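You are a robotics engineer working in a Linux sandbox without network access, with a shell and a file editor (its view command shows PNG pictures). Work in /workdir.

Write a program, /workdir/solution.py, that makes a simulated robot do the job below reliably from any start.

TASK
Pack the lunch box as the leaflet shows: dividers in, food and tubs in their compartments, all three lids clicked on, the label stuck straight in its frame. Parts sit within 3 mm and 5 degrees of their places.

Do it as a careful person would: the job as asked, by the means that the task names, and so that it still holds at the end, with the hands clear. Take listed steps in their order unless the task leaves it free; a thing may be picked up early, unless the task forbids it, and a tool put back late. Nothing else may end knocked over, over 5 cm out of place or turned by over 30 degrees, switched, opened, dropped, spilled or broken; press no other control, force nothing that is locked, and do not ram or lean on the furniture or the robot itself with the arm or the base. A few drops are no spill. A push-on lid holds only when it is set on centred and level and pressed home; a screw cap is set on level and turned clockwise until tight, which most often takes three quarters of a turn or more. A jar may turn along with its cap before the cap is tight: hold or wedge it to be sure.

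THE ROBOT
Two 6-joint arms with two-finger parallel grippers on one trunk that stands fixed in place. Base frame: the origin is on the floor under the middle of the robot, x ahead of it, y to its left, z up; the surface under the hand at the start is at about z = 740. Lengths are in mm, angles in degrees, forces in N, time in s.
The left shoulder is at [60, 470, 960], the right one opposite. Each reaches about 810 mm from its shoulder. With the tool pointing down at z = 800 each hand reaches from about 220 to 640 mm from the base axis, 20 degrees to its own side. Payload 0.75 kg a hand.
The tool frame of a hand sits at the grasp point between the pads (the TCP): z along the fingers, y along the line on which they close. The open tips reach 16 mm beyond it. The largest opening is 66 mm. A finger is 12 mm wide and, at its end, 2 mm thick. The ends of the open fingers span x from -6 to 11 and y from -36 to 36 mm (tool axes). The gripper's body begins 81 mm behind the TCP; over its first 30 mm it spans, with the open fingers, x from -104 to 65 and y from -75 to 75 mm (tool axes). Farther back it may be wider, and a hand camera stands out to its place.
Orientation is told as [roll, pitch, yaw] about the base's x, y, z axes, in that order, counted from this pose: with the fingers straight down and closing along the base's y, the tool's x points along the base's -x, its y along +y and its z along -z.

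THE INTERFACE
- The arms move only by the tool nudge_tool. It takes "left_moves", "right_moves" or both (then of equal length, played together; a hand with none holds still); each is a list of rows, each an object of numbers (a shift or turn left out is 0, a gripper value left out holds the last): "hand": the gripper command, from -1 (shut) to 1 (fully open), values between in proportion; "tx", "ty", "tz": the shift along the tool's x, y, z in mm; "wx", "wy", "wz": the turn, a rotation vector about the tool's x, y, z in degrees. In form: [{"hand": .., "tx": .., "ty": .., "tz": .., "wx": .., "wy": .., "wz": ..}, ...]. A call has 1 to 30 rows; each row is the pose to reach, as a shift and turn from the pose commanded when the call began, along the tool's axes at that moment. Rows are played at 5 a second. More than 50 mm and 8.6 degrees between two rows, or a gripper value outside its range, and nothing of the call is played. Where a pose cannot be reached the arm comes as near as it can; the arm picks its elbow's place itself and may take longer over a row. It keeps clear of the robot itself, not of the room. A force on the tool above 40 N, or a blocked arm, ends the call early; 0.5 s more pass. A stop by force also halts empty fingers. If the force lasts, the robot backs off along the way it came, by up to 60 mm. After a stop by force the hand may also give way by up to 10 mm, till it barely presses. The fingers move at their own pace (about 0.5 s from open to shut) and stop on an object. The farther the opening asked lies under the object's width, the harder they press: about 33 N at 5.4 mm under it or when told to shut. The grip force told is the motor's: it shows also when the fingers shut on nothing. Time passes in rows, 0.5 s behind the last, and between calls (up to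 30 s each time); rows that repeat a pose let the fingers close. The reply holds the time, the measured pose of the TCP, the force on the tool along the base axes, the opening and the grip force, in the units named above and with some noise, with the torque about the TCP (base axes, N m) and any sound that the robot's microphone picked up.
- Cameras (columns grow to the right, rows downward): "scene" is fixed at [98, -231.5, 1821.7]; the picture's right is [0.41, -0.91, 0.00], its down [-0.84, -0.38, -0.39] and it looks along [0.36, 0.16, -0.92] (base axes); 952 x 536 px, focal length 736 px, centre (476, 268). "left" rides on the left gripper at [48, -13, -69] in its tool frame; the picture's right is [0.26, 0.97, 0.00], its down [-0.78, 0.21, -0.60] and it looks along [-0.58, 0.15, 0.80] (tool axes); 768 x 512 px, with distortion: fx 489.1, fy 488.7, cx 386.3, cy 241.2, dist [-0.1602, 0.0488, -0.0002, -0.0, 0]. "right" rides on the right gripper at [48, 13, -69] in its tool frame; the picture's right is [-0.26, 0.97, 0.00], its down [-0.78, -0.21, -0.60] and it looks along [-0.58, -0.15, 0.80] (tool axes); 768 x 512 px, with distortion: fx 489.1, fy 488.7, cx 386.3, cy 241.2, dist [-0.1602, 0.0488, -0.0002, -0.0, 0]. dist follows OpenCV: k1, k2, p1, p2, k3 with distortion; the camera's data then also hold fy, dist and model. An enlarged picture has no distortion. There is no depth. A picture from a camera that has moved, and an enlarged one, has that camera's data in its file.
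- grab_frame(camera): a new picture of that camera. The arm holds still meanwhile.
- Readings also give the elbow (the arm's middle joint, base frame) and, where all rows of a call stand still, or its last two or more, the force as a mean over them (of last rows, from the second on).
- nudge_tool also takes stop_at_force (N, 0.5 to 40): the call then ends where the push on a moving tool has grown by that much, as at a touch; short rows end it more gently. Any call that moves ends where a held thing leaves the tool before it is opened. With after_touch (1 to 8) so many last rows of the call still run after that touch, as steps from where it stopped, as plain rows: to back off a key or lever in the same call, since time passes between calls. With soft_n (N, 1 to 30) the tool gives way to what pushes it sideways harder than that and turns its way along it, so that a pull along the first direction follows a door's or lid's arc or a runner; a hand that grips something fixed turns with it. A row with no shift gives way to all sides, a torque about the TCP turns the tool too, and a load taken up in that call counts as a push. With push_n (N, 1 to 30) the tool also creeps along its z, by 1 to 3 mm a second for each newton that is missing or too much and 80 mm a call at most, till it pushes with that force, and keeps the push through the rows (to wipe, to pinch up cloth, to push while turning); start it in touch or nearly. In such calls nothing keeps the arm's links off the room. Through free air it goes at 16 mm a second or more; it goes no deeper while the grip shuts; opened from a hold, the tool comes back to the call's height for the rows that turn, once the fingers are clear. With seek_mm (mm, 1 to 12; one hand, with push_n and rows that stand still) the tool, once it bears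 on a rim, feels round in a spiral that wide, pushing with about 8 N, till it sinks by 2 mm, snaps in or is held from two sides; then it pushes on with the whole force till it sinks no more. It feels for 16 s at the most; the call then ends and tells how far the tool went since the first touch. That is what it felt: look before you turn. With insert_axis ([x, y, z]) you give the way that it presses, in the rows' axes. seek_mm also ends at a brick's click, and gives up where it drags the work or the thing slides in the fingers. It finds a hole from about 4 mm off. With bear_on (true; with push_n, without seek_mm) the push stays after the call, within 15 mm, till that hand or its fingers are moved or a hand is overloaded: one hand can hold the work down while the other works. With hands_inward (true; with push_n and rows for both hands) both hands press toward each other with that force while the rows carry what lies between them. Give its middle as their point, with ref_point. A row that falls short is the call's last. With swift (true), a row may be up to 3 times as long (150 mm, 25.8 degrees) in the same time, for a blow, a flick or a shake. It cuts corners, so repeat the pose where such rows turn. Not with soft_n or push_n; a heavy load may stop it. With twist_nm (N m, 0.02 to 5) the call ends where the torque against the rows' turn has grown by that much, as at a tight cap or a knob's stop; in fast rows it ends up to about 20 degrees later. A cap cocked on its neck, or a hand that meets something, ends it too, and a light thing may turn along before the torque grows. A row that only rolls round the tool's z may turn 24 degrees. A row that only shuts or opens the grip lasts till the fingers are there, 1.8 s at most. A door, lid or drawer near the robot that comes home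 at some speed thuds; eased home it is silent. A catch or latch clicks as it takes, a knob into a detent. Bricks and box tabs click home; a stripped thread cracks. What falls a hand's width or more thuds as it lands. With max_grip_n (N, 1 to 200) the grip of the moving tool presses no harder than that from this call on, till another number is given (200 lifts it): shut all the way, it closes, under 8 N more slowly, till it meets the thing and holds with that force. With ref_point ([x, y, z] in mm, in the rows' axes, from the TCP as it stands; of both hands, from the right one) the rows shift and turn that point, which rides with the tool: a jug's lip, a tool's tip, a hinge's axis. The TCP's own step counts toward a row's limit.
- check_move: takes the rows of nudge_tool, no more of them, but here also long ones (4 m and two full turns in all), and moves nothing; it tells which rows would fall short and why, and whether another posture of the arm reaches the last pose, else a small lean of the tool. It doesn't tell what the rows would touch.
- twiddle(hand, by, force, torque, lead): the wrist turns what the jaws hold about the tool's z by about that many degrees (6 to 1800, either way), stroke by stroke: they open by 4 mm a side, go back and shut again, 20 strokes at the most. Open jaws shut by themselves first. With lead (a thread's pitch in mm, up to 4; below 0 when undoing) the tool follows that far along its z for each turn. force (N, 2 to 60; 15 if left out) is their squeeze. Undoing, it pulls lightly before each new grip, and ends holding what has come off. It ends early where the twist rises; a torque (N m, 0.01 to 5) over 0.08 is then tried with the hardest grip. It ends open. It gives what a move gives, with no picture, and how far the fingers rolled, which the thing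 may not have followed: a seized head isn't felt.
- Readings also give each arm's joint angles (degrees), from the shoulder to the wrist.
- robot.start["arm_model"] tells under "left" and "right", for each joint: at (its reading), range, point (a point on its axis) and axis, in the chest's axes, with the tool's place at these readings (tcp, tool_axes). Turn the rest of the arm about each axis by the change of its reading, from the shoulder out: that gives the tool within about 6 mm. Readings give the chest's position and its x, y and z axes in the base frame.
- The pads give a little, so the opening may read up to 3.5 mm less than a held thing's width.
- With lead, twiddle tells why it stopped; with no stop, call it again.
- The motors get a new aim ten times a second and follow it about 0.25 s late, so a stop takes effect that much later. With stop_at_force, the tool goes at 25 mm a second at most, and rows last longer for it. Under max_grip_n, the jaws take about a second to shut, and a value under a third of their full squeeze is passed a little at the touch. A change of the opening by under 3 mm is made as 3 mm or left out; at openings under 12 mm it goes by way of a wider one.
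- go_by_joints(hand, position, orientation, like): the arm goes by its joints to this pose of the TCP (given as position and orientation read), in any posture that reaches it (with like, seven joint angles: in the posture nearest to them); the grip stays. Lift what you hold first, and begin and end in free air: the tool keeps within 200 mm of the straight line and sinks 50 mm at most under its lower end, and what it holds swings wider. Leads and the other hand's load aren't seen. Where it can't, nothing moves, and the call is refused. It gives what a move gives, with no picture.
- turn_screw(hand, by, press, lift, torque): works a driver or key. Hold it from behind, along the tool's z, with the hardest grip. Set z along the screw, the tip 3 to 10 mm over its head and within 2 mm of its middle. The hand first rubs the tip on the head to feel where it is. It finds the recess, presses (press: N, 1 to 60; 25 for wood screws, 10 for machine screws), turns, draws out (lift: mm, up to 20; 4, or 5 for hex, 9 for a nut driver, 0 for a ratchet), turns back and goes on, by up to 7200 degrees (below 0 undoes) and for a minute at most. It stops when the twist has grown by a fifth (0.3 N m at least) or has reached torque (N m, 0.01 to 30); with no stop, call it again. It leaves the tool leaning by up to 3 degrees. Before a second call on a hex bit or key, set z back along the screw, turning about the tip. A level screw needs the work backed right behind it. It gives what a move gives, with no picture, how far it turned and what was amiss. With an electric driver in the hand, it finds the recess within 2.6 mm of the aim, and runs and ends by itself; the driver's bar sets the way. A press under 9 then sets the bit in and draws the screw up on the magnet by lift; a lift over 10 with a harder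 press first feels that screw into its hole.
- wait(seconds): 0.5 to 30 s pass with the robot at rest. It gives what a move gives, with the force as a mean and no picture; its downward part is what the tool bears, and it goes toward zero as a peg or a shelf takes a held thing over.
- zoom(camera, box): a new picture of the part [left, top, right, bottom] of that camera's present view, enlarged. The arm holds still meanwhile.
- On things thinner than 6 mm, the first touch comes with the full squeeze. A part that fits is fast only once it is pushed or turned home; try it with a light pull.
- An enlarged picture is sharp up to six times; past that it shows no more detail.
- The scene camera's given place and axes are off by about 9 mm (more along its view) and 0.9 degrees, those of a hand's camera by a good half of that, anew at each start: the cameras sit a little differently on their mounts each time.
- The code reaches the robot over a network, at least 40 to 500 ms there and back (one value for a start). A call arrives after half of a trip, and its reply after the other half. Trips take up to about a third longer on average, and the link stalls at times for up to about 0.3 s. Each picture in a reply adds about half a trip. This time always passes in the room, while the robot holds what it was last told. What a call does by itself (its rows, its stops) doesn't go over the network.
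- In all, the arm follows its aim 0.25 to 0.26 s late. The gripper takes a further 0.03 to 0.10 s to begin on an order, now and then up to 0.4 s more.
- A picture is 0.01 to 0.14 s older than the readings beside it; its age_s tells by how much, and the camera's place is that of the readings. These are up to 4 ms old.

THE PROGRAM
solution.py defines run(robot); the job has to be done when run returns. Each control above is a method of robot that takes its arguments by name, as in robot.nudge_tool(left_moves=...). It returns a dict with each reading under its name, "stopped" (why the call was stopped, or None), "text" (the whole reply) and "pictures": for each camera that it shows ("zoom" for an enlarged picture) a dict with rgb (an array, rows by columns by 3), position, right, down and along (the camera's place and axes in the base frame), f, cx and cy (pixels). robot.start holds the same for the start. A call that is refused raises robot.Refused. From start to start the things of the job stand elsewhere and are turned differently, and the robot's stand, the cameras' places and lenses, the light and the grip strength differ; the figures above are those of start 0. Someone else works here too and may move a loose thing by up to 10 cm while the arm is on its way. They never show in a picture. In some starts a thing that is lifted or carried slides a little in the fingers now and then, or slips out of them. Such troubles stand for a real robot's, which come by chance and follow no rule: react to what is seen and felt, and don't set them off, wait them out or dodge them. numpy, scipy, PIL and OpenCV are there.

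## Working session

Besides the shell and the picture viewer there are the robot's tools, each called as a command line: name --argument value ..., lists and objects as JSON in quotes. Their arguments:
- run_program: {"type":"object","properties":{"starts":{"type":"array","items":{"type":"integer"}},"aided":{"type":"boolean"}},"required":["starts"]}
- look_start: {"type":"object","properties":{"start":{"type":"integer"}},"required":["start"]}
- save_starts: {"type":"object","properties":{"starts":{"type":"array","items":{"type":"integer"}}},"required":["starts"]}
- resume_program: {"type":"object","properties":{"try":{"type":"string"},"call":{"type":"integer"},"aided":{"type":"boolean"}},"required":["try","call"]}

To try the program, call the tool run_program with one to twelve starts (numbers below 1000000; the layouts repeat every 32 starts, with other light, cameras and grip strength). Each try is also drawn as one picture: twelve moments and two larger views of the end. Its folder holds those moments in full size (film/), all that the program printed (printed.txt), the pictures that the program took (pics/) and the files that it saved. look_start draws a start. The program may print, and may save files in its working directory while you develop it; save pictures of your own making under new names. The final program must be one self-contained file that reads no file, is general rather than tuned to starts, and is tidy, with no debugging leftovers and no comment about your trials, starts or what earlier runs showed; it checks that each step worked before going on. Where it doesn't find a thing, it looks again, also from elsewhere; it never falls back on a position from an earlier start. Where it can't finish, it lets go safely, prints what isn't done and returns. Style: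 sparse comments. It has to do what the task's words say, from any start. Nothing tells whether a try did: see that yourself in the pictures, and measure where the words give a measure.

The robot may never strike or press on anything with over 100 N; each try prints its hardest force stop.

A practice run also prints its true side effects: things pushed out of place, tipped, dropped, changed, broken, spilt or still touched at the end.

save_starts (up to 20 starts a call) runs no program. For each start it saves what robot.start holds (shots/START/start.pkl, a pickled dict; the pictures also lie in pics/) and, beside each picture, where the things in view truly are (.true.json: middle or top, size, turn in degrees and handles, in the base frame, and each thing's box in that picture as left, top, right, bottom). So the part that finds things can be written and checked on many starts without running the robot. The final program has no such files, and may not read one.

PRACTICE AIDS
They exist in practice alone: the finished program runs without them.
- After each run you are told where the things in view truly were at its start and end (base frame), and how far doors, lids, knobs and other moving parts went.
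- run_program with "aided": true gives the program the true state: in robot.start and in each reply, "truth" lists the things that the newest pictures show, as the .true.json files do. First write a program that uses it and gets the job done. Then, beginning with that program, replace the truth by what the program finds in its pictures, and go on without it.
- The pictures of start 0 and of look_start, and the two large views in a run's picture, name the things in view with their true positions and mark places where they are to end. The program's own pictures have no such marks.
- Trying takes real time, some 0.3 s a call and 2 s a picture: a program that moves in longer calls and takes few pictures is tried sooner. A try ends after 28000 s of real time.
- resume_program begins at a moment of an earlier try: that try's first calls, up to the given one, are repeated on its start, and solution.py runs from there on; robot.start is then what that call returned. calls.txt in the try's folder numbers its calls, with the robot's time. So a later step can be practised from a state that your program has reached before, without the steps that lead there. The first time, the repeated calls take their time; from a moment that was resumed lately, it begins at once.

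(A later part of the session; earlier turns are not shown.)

```bash
cd /workdir && cat src/60_cell.py src/80_lids.py
```

```text
# ---------------------------------------------------------------- seeing and moving

# Where to look first: the middle and half size of a part of the table, counted from the box.
ZONES = [((235, 0), (115, 250), (LONG, SHORT)), ((-40, 365), (150, 195), (CROQUETTE, RIB, BITE, ROLL)),
         ((195, 210), (225, 135), (SAUCE, RADISH, TUB_LID)), ((215, 445), (205, 125), (SAUCE, RADISH, TUB_LID)),
         ((85, -295), (200, 120), (LABEL, BIG_LID))]
CARRY = TABLE + 64
FLOORS = {LONG: 6.0, SHORT: 6.0, CROQUETTE: FLOOR, RIB: FLOOR, BITE: FLOOR, ROLL: FLOOR, LABEL: 75.5}


class Cell:
    """The robot with its calibrated cameras, and what it knows of the things."""

    def __init__(self, robot, things):
        self.robot, self.things = robot, things
        self.right, self.left = self.arms = [Arm(robot, "right"), Arm(robot, "left")]
        self.scene_pose = told_pose(robot.start["pictures"]["scene"])
        self.scene_white = np.ones(3)
        self.wide = self.home = self.tray = None
        self.box = Thing(LUNCH_BOX)
        self.fixtures, self.leaflet = [], []

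    def of_kind(self, *kinds):
        return [thing for thing in self.things if thing.kind in kinds]

    def solids(self, *without):
        solids = self.fixtures + [PLATFORM]
        if self.box.kind is CLOSED_BOX:
            solids += [solid_of(CLOSED_BOX, self.box.pose)]
            solids += [Solid(self.box.pose * Pose([x, 0, CLOSED_BOX.height]), 7, 38, 16) for x in HANDLES]
        elif self.box.pose:
            solids += walls(self.box.pose, *BOX, 3)
        if self.tray:
            solids += walls(self.tray, *TRAY, 5)
        return solids + [solid_of(thing.kind, thing.pose) for thing in self.things if thing.pose and thing not in without]

    def route(self, arm, start, end, points, load):
        """A way by the joints that keeps these points of the tool clear of everything."""
        solids = self.solids(load) + [Solid(standing(0, 0, 0), 2000, 2000, TABLE)]
        if self.box.pose:
            solids.append(solid_of(LUNCH_BOX, self.box.pose))
        needed = clearance([arm.forward(start), arm.forward(end)], points, solids, 22.0).min() - 2
        for lift in (0, 1.5, 3, 5, 8, 12, 18, 26):
            path = arm.arc(start, end, lift)
            between = [(p + q) / 2 for p, q in zip([start] + path, path)]
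            if clearance([arm.forward(q) for q in path + between], points, solids).min() >= needed:
                break
        return path

    def aloft(self, arm, q, points, level):
        """The posture above q in which these points of the tool clear a level, drawn in as far as that takes."""
        pose = arm.forward(q)
        rise = level - pose(points)[:, 2].min()
        if rise < 3:
            return q
        inward = unit((arm.shoulder - pose.p) * [1, 1, 0])
        for back in range(0, 200, 3):
            high = arm.joints(pose.up(rise).shifted(inward * back), q, 2, 1)
            if high is not None:
                return high
        raise Failed("the %s hand can't rise" % arm.side)

    def upright(self, arm, start, via, end):
        """A straight way between two postures, by way of a third if that lies off it."""
        a, b, c = (arm.forward(q) for q in (start, via, end))
        if norm(np.cross(b.p - a.p, unit(c.p - a.p))) < 1:
            return arm.line(c, 95, start)
        return arm.line(b, 95, start) + arm.line(c, 95, via)

    def travel(self, arm, goal, load=None, held=None, gap=None, level=CARRY):
        """Rises, goes by the joints and comes down on a pose or posture; held is the load's pose in tool axes."""
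        end = arm.joints(goal, None, 1, 1) if isinstance(goal, Pose) else goal
        if end is None:
            raise OutOfReach(arm)
        points = hand_points(round(max(arm.gap, arm.width, gap or 0)))
        if load:
            points = np.vstack([points, held(surface(load.kind))])
        (clear, first), (ready, last) = ((self.aloft(arm, q, points, CARRY), self.aloft(arm, q, points, level))
                                         for q in (arm.q, end))
        rise, way = self.upright(arm, arm.q, clear, first), self.route(arm, first, last, points, load)
        far = [q for q in way if norm(arm.forward(q).p - arm.forward(last).p) > 110]
        done = True
        # Rows are relative, so a long way ends well off its aim unless its last part starts from new readings.
        if len(far) > 4 and goal is not end:
            done = arm.track(rise + self.route(arm, first, far[-1], points, load), gap)
            dbg("      way", arm.forward(far[-1]).to(arm.pose))
            rise, way = [], self.route(arm, arm.q, last, points, load)
        descent = self.upright(arm, last, ready, end) if last is not end else []
        if not (done and arm.track(rise + way + descent, gap)) or norm(arm.pose.p - arm.forward(end).p) > 30:
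            raise Mishap("the %s hand was stopped on its way" % arm.side)
        dbg("      came", arm.forward(end).to(arm.pose)) if goal is not end else 0

    def park(self, arm, posture=READY):
        arm.offset = arm.calibrated
        for _ in range(3):
            if np.abs(arm.q - posture).max() < 4:
                return
            try:
                self.travel(arm, posture, level=CARRY + 15)
            except Mishap as mishap:
                dbg("   mishap", mishap)
                continue

    def masked(self, view, own=None):
        for arm in self.arms:
            for part in arm_parts(arm, arm.q)[:4 if arm is own else None]:
                view.hide(part, 5 if own else 4 * view.pixels_per_mm(part[0]))
        if not own:
            dark = cv2.morphologyEx(np.uint8(view.rgb.max(2) < 0.62 * view.brightness), cv2.MORPH_CLOSE, np.ones((11, 11)))
            view.hidden &= cv2.dilate(dark, np.ones((7, 7))) > 0
        return view

    def covering(self, arm, q):
        """The share of the big lid's frame that the arm would hide from the scene camera."""
        frame, covered = self.wide.project(self.box.pose.up(55)(BIG_LID.marks[0, ::12]), self.scene_pose), set()
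        for part in arm_parts(arm, q):
            hull = cv2.convexHull(np.float32(self.wide.project(part, self.scene_pose)))
            covered |= {k for k, uv in enumerate(frame) if cv2.pointPolygonTest(hull, tuple(uv), False) > 0}
        return len(covered) / len(frame)

    def scene(self, centre=None, half=None):
        """The scene camera's view, enlarged round a place if one is given."""
        if centre is not None:
            a, b = np.broadcast_to(half, 2)
            uv = self.wide.project(block((-a, a), (-b, b), (0, 60)) + np.r_[centre[:2], TABLE], self.scene_pose)
            uv = np.clip(uv, 0, self.wide.size)
            if np.ptp(uv, axis=0).min() > 20:
                reply = self.robot.zoom(camera="scene", box=[int(v) for v in np.r_[uv.min(0), uv.max(0)]])
                view = View(reply["pictures"]["zoom"], self.scene_pose, self.scene_white)
                return self.masked(view)
        self.wide = View(self.robot.grab_frame(camera="scene")["pictures"]["scene"], self.scene_pose, self.scene_white)
        return self.masked(self.wide)

    def glance(self, arm):
        picture = arm.picture()
        return self.masked(View(picture, arm.pose * arm.mount, arm.white), arm)

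    def trimmed_glance(self, arm, *covers):
        """A glance, after which the arm's offsets suit its present posture by what it sees of the rim and the dividers."""
        view = self.glance(arm)
        blocked, start = view.hidden.copy(), view.pose
        for points in covers:
            view.hide(points, 10)
        red, grey = (cv2.GaussianBlur(image, (0, 0), 1.0) for image in
                     (vividness(view.rgb, 1, view.brightness) / 0.3, view.grey / (0.08 * view.brightness)))
        marks = [(grey, rim_outline(self.box.pose, start.p))]
        for thing in self.things:
            if thing.slotted:
                edges = silhouette(thing.kind.hull, thing.pose.inv()(start.p), 3.0)
                marks.append((red, placed(thing.pose, edges[:, edges[0, :, 2] > 30])))
            elif thing.box:
                view.hide(thing.pose(thing.kind.hull), 8)
        parts = [(view, image, 0.25, lambda y, outline=outline: placed(start * (arm.forward(arm.q + y) * arm.mount).inv(), outline))
                 for image, outline in marks]
        sigma = np.array([0.12, 0.1, 0.12, 0.25, 0.25, 0.25])
        x, _, hits, in_sight = fit_edges(parts, sigma, (20, 10, 5, 3), slack=2.0)
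        dbg("   trim", arm.pose.to(arm.forward(arm.q + x)), hits, in_sight)
        if hits > max(25, 0.25 * in_sight) and norm(x / sigma) < 7:
            arm.offset = arm.offset + x
        view.pose, view.hidden = arm.pose * arm.mount, blocked
        return view

    def scene_on_box(self, box):
        """Where the scene camera is if the box stands as given, or None."""
        close = self.scene(box.p, 160).ridges(5, box.p, 0.15)
        rim, sigma = placed(box, RIM_LINE), [9, 9, 16, 0.5, 0.5, 0.7]
        close.pose = best_shifts(close, close.grey, rim, 48, 3.0)[0]
        pose, _, hits, in_sight = fit_camera(close, close.grey, rim, 0.01, (12, 6, 3, 2, 2), sigma)
        dbg("   scene", self.scene_pose.to(pose), hits, in_sight)
        return pose if hits > 0.8 * max(in_sight, 200) else None

    def calibrate(self):
        for arm in self.arms:
            self.park(arm, ASIDE)
        for _ in range(4):
            box = find_box(self.scene())
            before = box and self.scene_on_box(box)
            if not before:
                continue
            self.scene_white = table_tint(self.wide, box)
            self.box.put(box)
            calibration, agreed = Calibration(self.arms, box), True
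            for arm in self.arms:
                agreed = calibration.run(arm) and agreed
                self.park(arm, ASIDE)
            dbg("calibration", calibration.x, np.linalg.norm(calibration.errors(calibration.x), axis=1), calibration.apply(calibration.x), [a.play for a in self.arms])
            after = self.scene_on_box(box)
            rim = box(RIM[0])
            if agreed and after and np.abs((before.inv()(rim) - after.inv()(rim))[:, :2]).max() < 1.5:
                self.box.put(calibration.box)
                self.home = calibration.box.p
                self.scene_pose = calibration.box * box.inv() * after
                return
        raise Failed("the cameras couldn't be calibrated on the box")

    def taken(self, kind, pose, by):
        """Whether another thing is known to stand there."""
        others = [thing for thing in self.things
                  if thing.pose and thing is not by and not thing.slotted and abs(thing.pose.p[2] - pose.p[2]) < 15]
        return any(Solid(thing.pose, *thing.kind.half, 100, thing.kind.corner).distance(pose.p + 20 * UP)
                   < max(10, kind.half[1] / 3) for thing in others)

    def sight(self, view, thing, candidates):
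        """The first of a search's candidates that is free and fits the thing's outline, or None."""
        for score, pose in candidates[:8]:
            pose = score > 0.22 and not self.taken(thing.look, pose, thing) and thing.look.traced(view, pose)
            if pose:
                return pose
        return None

    def resight(self, view, thing, reach, turn):
        """Corrects the pose of a thing that stands about where it did. Returns whether it is seen."""
        pose = self.sight(view, thing, search(view, thing.look, thing.pose.p, reach, thing.pose.p[2], thing.pose.yaw, turn, True))
        if pose:
            thing.put(Pose(pose.p, thing.pose.R) if thing.kind.round or not turn else pose, thing.box)
        return bool(pose)

    def resight_box(self, view, reach, turn, enough=0.78):
        """The same for the box, which is known by thin bright lines and more likely than not stands where it did."""
        kind, before = self.box.kind, self.box.pose
        view = view.ridges(5, before.p, 0.15 * (kind is LUNCH_BOX))
        guesses = [before] + [pose for _, pose in search(view, kind, before.p, reach, TABLE, before.yaw, turn)[:3]]
        fits = [fit_pose(kind, guess, [view], reach=2.5) for guess in guesses]
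        pose, fitting, visible = max(fits, key=lambda fit: fit[1] * (fit[2] > 0.2) - norm(fit[0].p - before.p) / (20 * reach))
        dbg("      sight box", pose.p, "%.1f score 1 fit %.2f vis %.2f" % (pose.yaw, fitting, visible), truth_of("cream"))
        if fitting > 0.78 and visible > 0.2:
            self.box.put(standing(*pose.p[:2], TABLE, pose.yaw))
        return fitting > enough and visible > 0.2

    def box_view(self):
        return self.scene(self.box.pose.p, 105 + 35 * np.abs(self.box.pose.R[:2, 0]))

    def track_box(self):
        """A close view of the box; finds it anew if it has been moved."""
        for attempt in range(4):
            view = self.box_view()
            if self.resight_box(view, 12, 4):
                return view
            for arm in self.arms * (attempt == 1):
                self.park(arm, ASIDE)
            self.resight_box(self.scene(self.box.pose.p, 260), 130, 50)
        raise Failed("the box isn't to be found")

    def floor_at(self, p):
        for pose, half in ((self.box.pose, BOX), (self.tray, TRAY)):
            if pose and (np.abs(pose.inv()(p))[:2] < half[:2]).all():
                return TABLE + FLOOR
        return TABLE

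    def seek(self, view, thing, centre, half):
        """Looks for a lost thing in a view. Returns whether it is found."""
        kind, yaw = thing.kind, thing.last.yaw if thing.last else -90
        floor = TABLE + FLOORS.get(kind, 0.0) * (kind in (LONG, SHORT, LABEL))
        if kind is BIG_LID and norm(centre[:2] - self.box.pose.p[:2]) < 130:
            floor = TABLE + BOX[2] - 2.5
        pose = self.sight(view, thing, search(view, kind, centre, half, floor, yaw))
        if not pose:
            return False
        sight = pose(UP * kind.level) - view.pose.p
        pose = pose.shifted(sight * (max(floor, self.floor_at(pose.p)) - floor) / sight[2])
        inside = (np.abs(self.box.pose.inv()(pose.p))[:2] < BOX[:2]).all()
        thing.put(pose, self.box if inside else None)
        return True

    def find(self, thing):
        """Looks round where a thing was last seen and where its kind is laid out, then with the arms elsewhere."""
        areas = [(thing.last.p, np.array([130, 130]))] if thing.last else []
        areas += [(self.home[:2] + shift, np.add(half, 60)) for shift, half, kinds in ZONES if thing.kind in kinds]
        for posture in (READY, ASIDE):
            for arm in self.arms:
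                self.park(arm, posture)
            for centre, half in areas:
                if self.seek(self.scene(centre, half + thing.kind.half[0]), thing, centre, half):
                    return
        raise Failed("the %s isn't to be found" % thing.kind.name)

    def update(self, thing):
        """Makes sure of where a loose thing and its neighbours stand."""
        centre = thing.pose.p
        view = self.scene(centre, 130)
< truncated lines 283-354 >
...(frame, grip, steep, slope):
    """The tool's pose at which the label's far edge lies on its line and its far third has this slope.

    Below zero that third lies flat and the middle one comes down too.
    """
    far, middle = max(slope, 0), max((steep + 1.9 * slope) / 2.9, 2)
    return frame * Pose([0, 35, 0] + (rx(-far) + rx(-middle)) @ [0, -FOLD, 0], rx(-steep)) * grip


def level(pose, z):
    return standing(*pose.p[:2], z, pose.yaw)


class Job(Packer):
    def fingertips(self, point):
        """The arm and the tool's pose that best put the shut fingers on a point from above."""
        options = []
        for arm, pitch in itertools.product(self.arms, (0, 10, 20, 30)):
            tool = Pose(point, rz(bearing(point - arm.shoulder)) @ ry(-pitch) @ DOWNWARD) * Pose(-TIP)
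            found = reach_cost(arm, tool, 40)
            if found:
                options.append((found[0] + pitch / 4, len(options), arm, tool))
        if not options:
            raise Failed("no hand reaches the place to press")
        return min(options)[2:]

    def poise(self, point):
        arm, tool = self.fingertips(point)
        for _ in range(3):
            try:
                self.travel(arm, tool.up(22), gap=0, level=CARRY + 15)
                arm.go(tool.up(7), speed=40)
                arm.settle(tool.up(7), 1.0, TIP, 1.5, 1.5)
                return arm, tool
            except Mishap as mishap:
                dbg("   mishap", mishap)
                self.park(arm)
        raise Failed("the %s hand doesn't get to where it has to press" % arm.side)

    def snaps(self):
        return sum(arm.snaps for arm in self.arms)

    def press(self, point, most):
        """Presses harder and harder on a point until something snaps."""
        arm, tool = self.poise(point)
        q, snaps = arm.joints(tool, arm.q, 0.5, 0.0), arm.snaps
        for force in range(0, most + 1, 5):
            start, end = arm.command, arm.pressing(q, TIP, force)
            done = arm.send([start + (end - start) * part for part in (0.4, 0.8, 1.0)])
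            dbg("      press", force, tool.to(arm.pose), arm.force)
            if arm.snaps > snaps or not done:
                break
        arm.send([arm.pressing(q, TIP, 0)] * done + [q])
        arm.go(tool.up(20), speed=50)
        self.park(arm)

    def clicked_on(self, lid):
        """Sets a lid on and presses it. Returns whether it was heard to snap."""
        snaps = self.snaps()
        self.fetch(lid)
        view = self.track_box() if lid.kind is TUB_LID else self.scene(lid.pose.p, 140)
        seen = self.resight(view, lid, 10, 4)
        dbg("   lid lies", seen, lid.place.to(lid.seat), true_seat(lid))
        if lid.miss()[0] < (5 if lid.kind is TUB_LID else 20):
            self.press(lid.pose(UP * lid.kind.height), 15 if self.snaps() > snaps else 50)
        return self.snaps() > snaps

    def cap(self, tub, contents):
        """Clicks a round lid on a tub; from then on the two are one thing."""
        lid = self.of_kind(TUB_LID)[0]
        for _ in range(5):
            lid.place = tub.seat.up(25.5)
            if self.clicked_on(lid):
                self.things.remove(lid)
                tub.kind, tub.seat = CAPPED_TUB, level(lid.seat, FLOOR)
                tub.limit, tub.placings = 1.6, 0
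                self.inspect()
                return self.pack(contents)
            self.fetch(lid, aside=True)
            self.inspect()
            self.pack(contents)
        raise Failed("the lid doesn't click on the %s" % tub.kind.name)

    def close(self):
        """Clicks the big lid on; from then on the box is known by the lid's frame."""
        lid = self.of_kind(BIG_LID)[0]
        for _ in range(5):
            if self.clicked_on(lid):
                yaw = self.box.pose.yaw
                self.things = self.of_kind(LABEL)
                self.box.kind = CLOSED_BOX
                self.box.put(standing(*lid.pose.p[:2], TABLE, yaw + wrap(lid.pose.yaw - yaw, 180)))
                return
            lid.put(lid.pose.up(TABLE + BOX[2] - 2.5 - lid.pose.p[2]), self.box)
        raise Failed("the big lid doesn't click on")

    def frame(self):
        return self.box.pose.up(CLOSED_BOX.height)

    def label_plan(self, label):
        """The arm, its grip, and how steep the label's end is as it is taken and as it is laid."""
        solids = self.solids(label) + [Solid(standing(0, 0, 0), 2000, 2000, TABLE)]

        def cost(arm, tools, gap):
            joints = [arm.joints(tool, None, 10, 6) for tool in tools]
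            span = min(norm(tool([0, 0, -arm.hand]) - arm.shoulder) for tool in tools)
            if any(q is None for q in joints) or span < 220 or np.ptp(joints, axis=0).max() > 70:
                return np.inf
            points = hand_points(round(gap))
            room = clearance(tools, points[points[:, 2] < -25], solids).min()
            bend = min(abs(q[4]) for q in joints)
            if room < 6 or bend < 11:
                return np.inf
            return max(0, 18 - room) ** 2 / 12 + max(0, 22 - bend) ** 2 / 15 + max(0, 235 - span) / 5 + (joints[0][5] / 150) ** 4

        options = []
        for arm, turn, flip in itertools.product(self.arms, (0, -12, 12, -24, 24), (180, 0)):
            grip = pinch(turn, flip)
            takes = [(cost(arm, poses, gap) + ((slope - 25) / 14) ** 2, slope) for slope in range(15, 56, 5)
                     for gap, *poses in [peeling(label.pose, grip, slope)]]
            lays = [(cost(arm, [laying(self.frame(), grip, steep, slope) for slope in (steep, -90)], 8)
                     + ((steep - 55 - flip / 30) / 14) ** 2, steep) for steep in range(55, 86, 5)]
            options.append((min(takes)[0] + min(lays)[0] + (turn / 12) ** 2, len(options), arm, grip, min(takes)[1], min(lays)[1]))
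        dbg("label plan", min(options)[:2], min(options)[4:])
        if min(options)[0] == np.inf:
            raise Failed("the label can't be brought to its frame")
        return min(options)[2:]

    def peel(self, label, arm, grip, slope):
        gap, before = peeling(label.pose, grip, slope)[:2]
        self.travel(arm, before, gap=gap, level=CARRY + 30)
        pose, fitting, visible = fit_pose(LABEL, label.pose, [self.glance(arm)], [4, 4, 3, 0.5, 0.5, 2], 9.0)
        dbg("   label", label.pose.to(pose), "fit %.2f vis %.2f" % (fitting, visible), truth_of("label"))
        if fitting < 0.6 or visible < 0.25:
            raise Mishap("the label isn't where it was")
        _, before, around, bending, gripping, lifted = peeling(pose, grip, slope)
        arm.go(before, around * Pose([0, 0, -7]), speed=30)
        arm.settle(around * Pose([0, 0, -7]), 1.5, TIP, 1.5, 1.5)
        arm.go(around, bending, gripping, speed=25, free=False)
        dbg("   pinch", gripping.to(arm.pose), arm.width, self.glance(arm) and truth_of("label"))
        arm.set_gap(0, slack=False)
        dbg("   pinched", gripping.to(arm.pose), arm.width, self.glance(arm) and truth_of("label"))
        arm.go(lifted, speed=20, free=False)

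    def frame_seen(self, views, frame, reach=0):
        """The frame's pose by its thin lines in these views, or None."""
        lines, top = [view.ridges(6, frame.p) for view in views], Pose(UP * CLOSED_BOX.height)
        box = frame * top.inv()
        if reach:
            box = (search(lines[0], CLOSED_BOX, box.p, reach, box.p[2], box.yaw, 3, True) + [(0, box)])[0][1]
        # One edge of a line is easily taken for the other, so the fit starts from either side too.
        fits = [fit_pose(CLOSED_BOX, guess, lines, [2, 2, 1, 0.02, 0.02, 2], 2.5, guess * top)
                for guess in (box * Pose([x, 0, 0]) for x in (0, -2.5, 2.5))]
        box, fitting, visible = max(fits, key=lambda fit: fit[1] - 0.015 * norm(fit[0].p - box.p))
        dbg("      frame", (frame.inv() * box * top).p, "%.1f fit %.2f vis %.2f" % ((frame.inv() * box).yaw, fitting, visible))
        return box * top if fitting > 0.5 and visible > 0.2 else None

    def label_miss(self, view, frame, slope):
        """Where the label would come to lie, in the frame's axes, by its red band."""
        edge = Pose([0, BAND.half[1], 0])
        tilted = Pose(R=rx(-slope)) * edge.inv()
        band = frame * Pose([0, 35, 0]) * tilted
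        for _, pose in search(view, BAND, band.p, 18, band.p[2], band.yaw, 12)[:2]:
            line = frame * level(frame.inv() * pose * edge, 0)
            band, fitting, visible = fit_pose(BAND, line * tilted, [view], [4, 4, 0.4, 5 if slope else 1, 1, 5], 4.0, line)
            miss = level(frame.inv() * band * edge, 0) * Pose([0, -35, 0])
            dbg("      band", miss.p, "%.1f tilt %.0f fit %.2f vis %.2f" % (miss.yaw, band.tilt, fitting, visible), truth_of("label"), truth_of("cream"))
            if fitting > 0.6 and visible > 0.4:
                return miss
        raise Mishap("the label isn't seen over its frame")

    def steer(self, arm, grip, steep, overview, frame, creep):
        """Steers the label while only its far edge touches. Returns the frame to aim at and the true grip."""
        aim, slope = frame, steep - 40
        arm.go(laying(aim, grip, steep, steep), speed=25)
        for step in range(8):
            tool = laying(aim, grip, steep, slope)
            arm.go(tool, speed=25)
            arm.settle(tool, 0.7 if step else 2.0, TIP, 1.2, 0.8)
            view = self.glance(arm)
            frame = self.frame_seen([overview, view], frame) or frame
            miss = self.label_miss(view, frame, slope).shifted([0, creep, 0])
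            # What the label is off along its length comes of how deep it is gripped.
            aim = level(arm.pose * tool.inv() * aim, frame.p[2]) * miss.inv()
            deeper = np.array([0, (frame.inv() * aim).p[1], 0])
            aim, grip = aim * Pose(-deeper), grip.shifted(deeper)
            if slope < 18 and norm(miss.p) < 1.1 and abs(miss.yaw) < 1.7:
                break
            slope = 14
        return aim, grip

    def lay(self, label, arm, grip, steep):
        """Lowers the label into its frame and lets go if it lies right; else peels it off again."""
        creep = 0.0
        for landing in range(4):
            self.travel(arm, laying(self.frame(), grip, steep, steep).up(12), label,
                        (Pose([0, FOLD - 35, 0]) * grip).inv(), level=CARRY + 30 * (landing == 0))
            # From lower down the frame's sides are out of sight, so this view stays in use.
            overview = self.glance(arm)
            frame = self.frame_seen([overview], self.frame(), 12)
            if not frame:
                raise Mishap("the frame isn't where it was")
            aim, grip = self.steer(arm, grip, steep, overview, frame, creep)
            tools = [laying(aim, grip, steep, slope) for slope in (steep, 14, 6, 0, -12, -90)]
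            arm.go(*tools[2:], speed=15, free=False)
            view = self.glance(arm)
            miss = self.label_miss(view, self.frame_seen([overview, view], frame) or frame, 0).shifted([0, -SLACK, 0])
            if max(norm(miss.p) / 3, abs(miss.yaw) / 5) < 0.62 + 0.1 * landing:
                break
            creep += 0.7 * miss.p[1]
            arm.go(*tools[-2::-1], speed=15, free=False)
        else:
            raise Mishap("the label doesn't come to lie straight")
        arm.set_gap(8, slack=False)
        away = tools[-1].shifted(aim.R @ [0, -9, 0]) * Pose([0, 0, -12])
        arm.go(away, away.up(25), speed=20)
        label.put(self.frame(), self.box)

    def rub_down(self):
        spots = [self.frame()([x, y, 0]) for y in (FOLD, 0, -FOLD) for x in (-12, 12)]
        arm, first = self.poise(spots[0])
        commands = []
        for spot in spots:
            tool = first.shifted(spot - spots[0])
            above, q = (arm.joints(tool.up(height), arm.q, 0.5, 0.0) for height in (8, 0))
            commands += [above] * 2 + [arm.pressing(q, TIP, force) for force in (0, 6, 10, 10, 10, 0)] + [above]
        arm.send(commands)
        arm.go(tool.up(25), speed=50)
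        self.park(arm)

    def stick(self):
        label, peeled = self.of_kind(LABEL)[0], False
        for _ in range(4):
            checkpoint(self)
            try:
                self.track_box()
                peeled = peeled and not self.resight(self.scene(label.pose.p, 90), label, 8, 4)
                if not peeled:
                    self.update(label)
                    arm, grip, slope, steep = self.label_plan(label)
                    self.peel(label, arm, grip, slope)
                    peeled = True
                self.lay(label, arm, grip, steep)
                break
            except Mishap as mishap:
                dbg("   mishap", mishap)
                self.park(self.right)
                self.park(self.left)
        else:
            raise Failed("the label isn't on the lid")
        self.rub_down()
        view = self.track_box()
        miss = self.label_miss(view, self.frame_seen([view], self.frame()) or self.frame(), 0)
        if norm(miss.p) > 3 or abs(miss.yaw) > 5:
            raise Failed("the label doesn't lie straight in its frame")

    def undone(self):
        return [thing.kind.name for thing in self.things
                if thing.kind in (TUB_LID, BIG_LID, LABEL) or thing.miss()[0] > 3 or thing.miss()[1] > 5]

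    def let_go(self):
        """Sets down whatever a hand still holds and takes the hands away."""
        for arm in self.arms:
            try:
                if arm.gap == 0 and arm.width > 0.8:
                    arm.go(arm.pose.up(TABLE + 8 - arm.pose(TIP)[2]), speed=25, free=False, stop_at_force=8)
                    arm.set_gap(min(OPENING, arm.width + 12))
                self.park(arm)
            except (Failed, self.robot.Refused):
                continue

    def run(self):
        contents = [thing for thing in self.things if thing.kind not in (TUB_LID, BIG_LID, LABEL)]
        self.calibrate()
        self.survey()
        for arm in self.arms:
            self.park(arm)
        self.pack(contents)
        for tub in self.of_kind(RADISH, SAUCE):
            self.cap(tub, contents)
        self.close()
        self.stick()


def leaflet():
    """The things in the order of packing. X runs along the box to the right, Y to the back."""
    return [Thing(LONG), Thing(SHORT, -40, yaw=90), Thing(SHORT, 40, yaw=90),
            Thing(CROQUETTE, -80, 43), Thing(RIB, 0, 43),
            Thing(BITE, 61, 61.5), Thing(BITE, 100, 61.5), Thing(BITE, 80.5, 25),
            Thing(ROLL, -80, -63), Thing(ROLL, -80, -23),
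            Thing(RADISH, 0, -43), Thing(SAUCE, 80, -43), Thing(TUB_LID), Thing(TUB_LID),
            Thing(BIG_LID, z=BOX[2] - SKIRT), Thing(LABEL)]


def run(robot):
    job = Job(robot, leaflet())
    try:
        job.run()
        print("The lunch box is packed, closed and labelled.")
    except Exception as reason:
        print("Not finished: %s. Still to do: %s." % (reason, ", ".join(job.undone())))
        job.let_go()
```

```bash
cd /workdir && cp -r src src_050 && dev/build.sh dev/x_common.py dev/x_all.py && cat dev/x_common.py dev/x_all.py dev/wrap.py dev/score.py dev/sum.sh; sed -n 281,330p src/60_cell.py; sed -n 1,28p src/80_lids.py
```

```text
def boot(robot):
    c = restored()
    if c:
        for a in c.arms:
            a.read(robot.start)
            if not hasattr(a, 'calibrated'): a.calibrated = a.offset
        for t in c.things + [c.box]:
            t.tries = 0
            for k, v in vars(Thing(LUNCH_BOX)).items():
                if not hasattr(t, k): setattr(t, k, v)
    else:
        c = Job(robot, leaflet()); c.calibrate(); dbg('box', c.box.pose.p, c.box.pose.yaw, truth_of('cream lunch'), [a.white for a in c.arms], c.scene_white)
        c.survey()
        for t in c.things:
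            if not t.pose: dbg(t.kind.name, 'MISSING')
        for a in c.arms: c.park(a)
    return c


def run(robot):
    c = boot(robot)
    try:
        contents = [t for t in c.things if t.kind not in (TUB_LID, BIG_LID, LABEL)]
        if c.box.kind is LUNCH_BOX:
            c.pack(contents)
            for tub in c.of_kind(RADISH, SAUCE): c.cap(tub, contents)
            c.close()
        c.stick()
        print('DONE')
    except (Failed, robot.Refused) as reason:
        print('FAILED', reason); _tb.print_exc(file=_sys.stdout); c.let_go()


import pickle as _pickle, sys as _sys, traceback as _tb, time as _time, io as _io, base64 as _b64, zlib as _zlib
np.set_printoptions(precision=2, suppress=True, linewidth=220)
_R = [None]
def dbg(*a):
    print('[%d]' % getattr(_R[0], 'n', 0), *a)
def truth_of(word, near=None):
    ts = [t for t in (getattr(_R[0], 'truth', None) or []) if word in t['name']]
    if near is not None: ts = sorted(ts, key=lambda t: norm(np.array(t['centre'][:2]) - near[:2]))[:1]
    return [(t['centre'], t['yaw'], t['tilt']) for t in ts]
class _P(_pickle.Pickler):
    def persistent_id(s, o):
        if o is _R[0]: return 'robot'
        if isinstance(o, (type, Kind)):
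            for k, v in list(globals().items()):
                if v is o and not k.startswith('_'): return 'g:' + k
        if isinstance(o, np.ndarray) and o.size > 20000: return 'z:' + repr(o.shape)
        if isinstance(o, dict) and 'pictures' in o: return 'reply'
class _U(_pickle.Unpickler):
    def persistent_load(s, i):
        return _R[0] if i == 'robot' else _R[0].start if i == 'reply' else globals()[i[2:]] if i[0] == 'g' else np.zeros(eval(i[2:]), np.uint8)
def checkpoint(state):
    with open('cp_%d.pkl' % _R[0].n, 'wb') as f: _P(f).dump(state)
    print('== checkpoint', _R[0].n, 't', getattr(_R[0], 't', 0))
def restored():
    s = globals().get('_STATE')
    if s: _R[0].n = _CALL
    return s and _U(_io.BytesIO(_zlib.decompress(_b64.b64decode(s)))).load()
class _Log:
    def __init__(s, robot):
        s._r = robot; s.start = robot.start; s.Refused = robot.Refused; s.n = 0; s.truth = robot.start.get('truth'); s.t = 0
        s._f = open('log.pkl', 'wb'); s._put('start', {}, robot.start)
    def _put(s, name, kw, r):
        r = dict(r); r['pictures'] = {c: {k: v for k, v in p.items() if k != 'rgb'} for c, p in r.get('pictures', {}).items()}
        _pickle.dump((name, kw, r), s._f); s._f.flush()
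    def __getattr__(s, name):
        def call(**kw):
            try: r = getattr(s._r, name)(**kw)
            except s.Refused as e: print('   <refused>', name, e, kw if name[0] == 'g' else ''); raise
            s._put(name, kw, r); s.n += 1; s.t = r.get('time_s', s.t)
            if r.get('pictures') and 'truth' in r: s.truth = r['truth']
            if r.get('stopped') or r.get('heard') or 'out of reach' in r['text']:
                print('   <call %d t=%s>' % (s.n, r.get('time_s')), r.get('stopped'), [l for l in r['text'].split('\n') if 'heard' in l or 'out of reach' in l])
            return r
        return call
_glance, _scene = Cell.glance, Cell.scene
def _keep(v):
    with open('views.pkl', 'ab') as f: _pickle.dump((_R[0].n, v.pose.p, v.pose.R, np.packbits(v.hidden), v.white), f)
    return v
Cell.glance = lambda s, *a: _keep(_glance(s, *a))
Cell.scene = lambda s, *a: _keep(_scene(s, *a))
_run = run
def run(robot):
    out = _sys.stdout; _sys.stdout = open('dev.txt', 'w', buffering=1); t0 = _time.time()
    try:
        _R[0] = _Log(robot); _run(_R[0])
    except Exception:
        _tb.print_exc(file=_sys.stdout); print(_tb.format_exc()[-300:], file=out)
    finally:
        print('real %.0f s, cpu %.0f s, sim %s' % (_time.time() - t0, _time.process_time(), _R[0].t)); _sys.stdout = out
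def true_seat(thing):
    b = truth_of('cream lunch'); word = {'rice roll': 'roll', 'tub lid': 'round tub', 'closed tub': ' tub lid'}.get(thing.kind.name, thing.kind.name); t = truth_of(word, thing.pose.p)
    if not b or not t: return ''
    box = standing(*b[0][0][:2], TABLE, b[0][1] + round(wrap(thing.box.pose.yaw - b[0][1]) / 180) * 180)
    box = standing(*box.p, box.yaw + 0.5 * np.clip(wrap(thing.box.pose.yaw - box.yaw), -0.5, 0.5))
    return 'true', (box.inv()(t[0][0]) - thing.place.p - UP * thing.kind.height / 2).round(1), round(wrap(t[0][1] - box.yaw - thing.place.yaw, 180)), t[0][2]
Solid.bevel = 0.0
exec(open('/workdir/dev/lib.py').read())
import re
W={'long divider':[(0,0)],'short divider':[(-40,0),(40,0)],'small croquette':[(-80,43)],'glazed rib':[(0,43)],'chicken bite':[(61,61.5),(100,61.5),(80.5,25)],
 'rice roll slice':[(-80,-63),(-80,-23)],'radish tub':[(0,-43)],'sauce tub':[(80,-43)],'round tub lid':[(0,-43),(80,-43)],'lunch box label':[(0,0)]}
def score(T):
    b=[t for t in T if 'cream' in t['name']][0]; ins=[t for t in T if t['name'] in W]
    def errs(yaw,c):
        B=standing(*c,0,yaw); out=[]
        for t in ins:
            p=B.inv()(t['centre'])[:2]; e=min((p-w for w in np.array(W[t['name']],float)),key=norm); out.append(e)
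        return np.array(out)
    yaw=min((b['yaw'],b['yaw']+180),key=lambda y:np.abs(errs(y,b['centre'][:2])).sum())
    ys=[wrap(t['yaw']-yaw,90) for t in ins if 'divider' in t['name']]+[0,0]; yaw+=np.clip(np.mean(ys),-.5,.5)
    E=errs(yaw,b['centre'][:2]); txt=[]
    for t,e in zip(ins,E):
        a=wrap(t['yaw']-yaw,90) if any(w in t['name'] for w in('croq','rib','label','divider')) else 0
        if norm(e)>2.0 or abs(a)>3 or t.get('tilt',0)>2 or 'label' in t['name']: txt.append('%s %.1f(%.1f,%.1f) a%.0f t%s z%d'%(t['name'].split()[-1],norm(e),*e,a,t.get('tilt'),t['centre'][2]))
    return len(ins),txt
if __name__=='__main__':
  for d in sorted(glob.glob('/workdir/runs/%03d_*'%int(sys.argv[1]))):
    n=os.path.basename(d); txt=open(d+'/dev.txt').read()
    if 'DONE' not in txt: print(n,'not done'); continue
    T=[r['truth'] for _,_,r in load(n) if r.get('truth') and r['pictures']][-1]
    print(n,'landings',len(re.findall(r'\]       band .* tilt [0-4] ',txt))-1,*score(T))
#!/bin/bash
# sum.sh RUN : troubles of each start
for d in /workdir/runs/$(printf %03d $1)_*; do echo "== $(basename $d)"; grep -E "mishap|FAILED|DONE|<call.*(stopped|reach)|refused|Error|MISSING|^real" $d/dev.txt | cut -c1-${2:-130}; done
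        centre = thing.pose.p
        view = self.scene(centre, 130)
        for other in self.things:
            if other.pose and not other.box and norm((other.pose.p - centre)[:2]) < 110:
                if view.shows(other.pose(other.kind.hull)).mean() > 0.9 and not self.resight(view, other, 6, 4):
                    other.lose()
        for other in self.things:
            if not other.pose:
                self.find(other)

    def survey(self):
        for shift, half, kinds in ZONES:
            centre, half = self.home[:2] + shift, np.array(half, float)
            view = self.scene(centre, half + 25)
            for kind in kinds:
                missing = [thing for thing in self.of_kind(kind) if not thing.pose]
                candidates = missing and search(view, kind, centre, half, TABLE + FLOORS.get(kind, 0.0), -90,
                                                30 if isinstance(kind, Divider) else 90)
                for thing in missing:
                    thing.put(self.sight(view, thing, candidates))
        self.furnish()

    def furnish(self):
        """Places the tray, the rack, the leaflet and the dispenser by the things that they hold."""
        food = [thing.pose.p[:2] for thing in self.of_kind(CROQUETTE, RIB, BITE, ROLL) if thing.pose]
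        if len(food) > 4:
            centre, size, angle = cv2.minAreaRect(np.float32(food))
            self.tray = standing(*centre, TABLE, angle + 90 * (size[0] < size[1]))
        dividers = [thing.pose for thing in self.of_kind(LONG, SHORT) if thing.pose]
        if dividers:
            middle = np.mean([pose.p for pose in dividers], 0)
            self.fixtures.append(Solid(standing(*middle[:2], TABLE, dividers[0].yaw), 72, 50, 17))
            back = max(pose.p[0] for pose in dividers) + 60
            self.leaflet = [Solid(Pose([back, middle[1], TABLE], ry(15)) * Pose([50, 0, 0]), 50, 270, 320)]
        label = self.of_kind(LABEL)[0]
        if label.pose:
            if label.pose.R[0, 1] < 0:
                label.put(label.pose * Pose(R=rz(180)))
            self.fixtures.append(Solid(label.pose * Pose([0, 53, TABLE - label.pose.p[2]]), 59, 55, 75))


def surface(kind):
    """Points on a thing's surface."""
    if len(kind.hull) > 8:
        return kind.hull[::2]
    return block(*(np.linspace(-h, h, int(h / 8) + 2) for h in kind.half), (0, kind.height))


# ---------------------------------------------------------------- lids and label

TIP = np.array([2.5, 0.0, 16.2])
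# The label bends at its thirds; it is pinched this deep at its near end.
FOLD, DEPTH = 70 / 3, 10.5
# How far it draws back as it is let go.
SLACK = 0.5


def pinch(turn, flip):
    """The tool's pose about the label's near fold."""
    R = rz(90 + turn) @ np.array([[0.0, 0, 1], [1, 0, 0], [0, 1, 0]]) @ rz(flip)
    return Pose([0, DEPTH - FOLD, 0], R) * Pose(-TIP)


def peeling(label, grip, slope):
    """The opening, and the tool's poses: before the label, round its end, bending that up, gripping it, and lifted."""
    tangent, fold = np.tan(np.radians(slope)), label * Pose([0, FOLD - 35, 0], rx(-slope))
    depth = 8.5 + 4.5 * tangent
    gap = depth * tangent + 10.5
    around = fold * Pose(rx(slope) @ [0, -FOLD, 0] + [0, FOLD + depth - DEPTH, gap / 2 - 4.5]) * grip
    rise = 4.5 * np.hypot(1, tangent) + FOLD * np.sin(max(0, np.radians(slope) - np.arcsin(min(1, gap / 2 / FOLD))))
    return gap, around * Pose([0, 0, -22]), around, around.up(rise), fold * grip, (fold * grip).up(22)


def laying(frame, grip, steep, slope):
```

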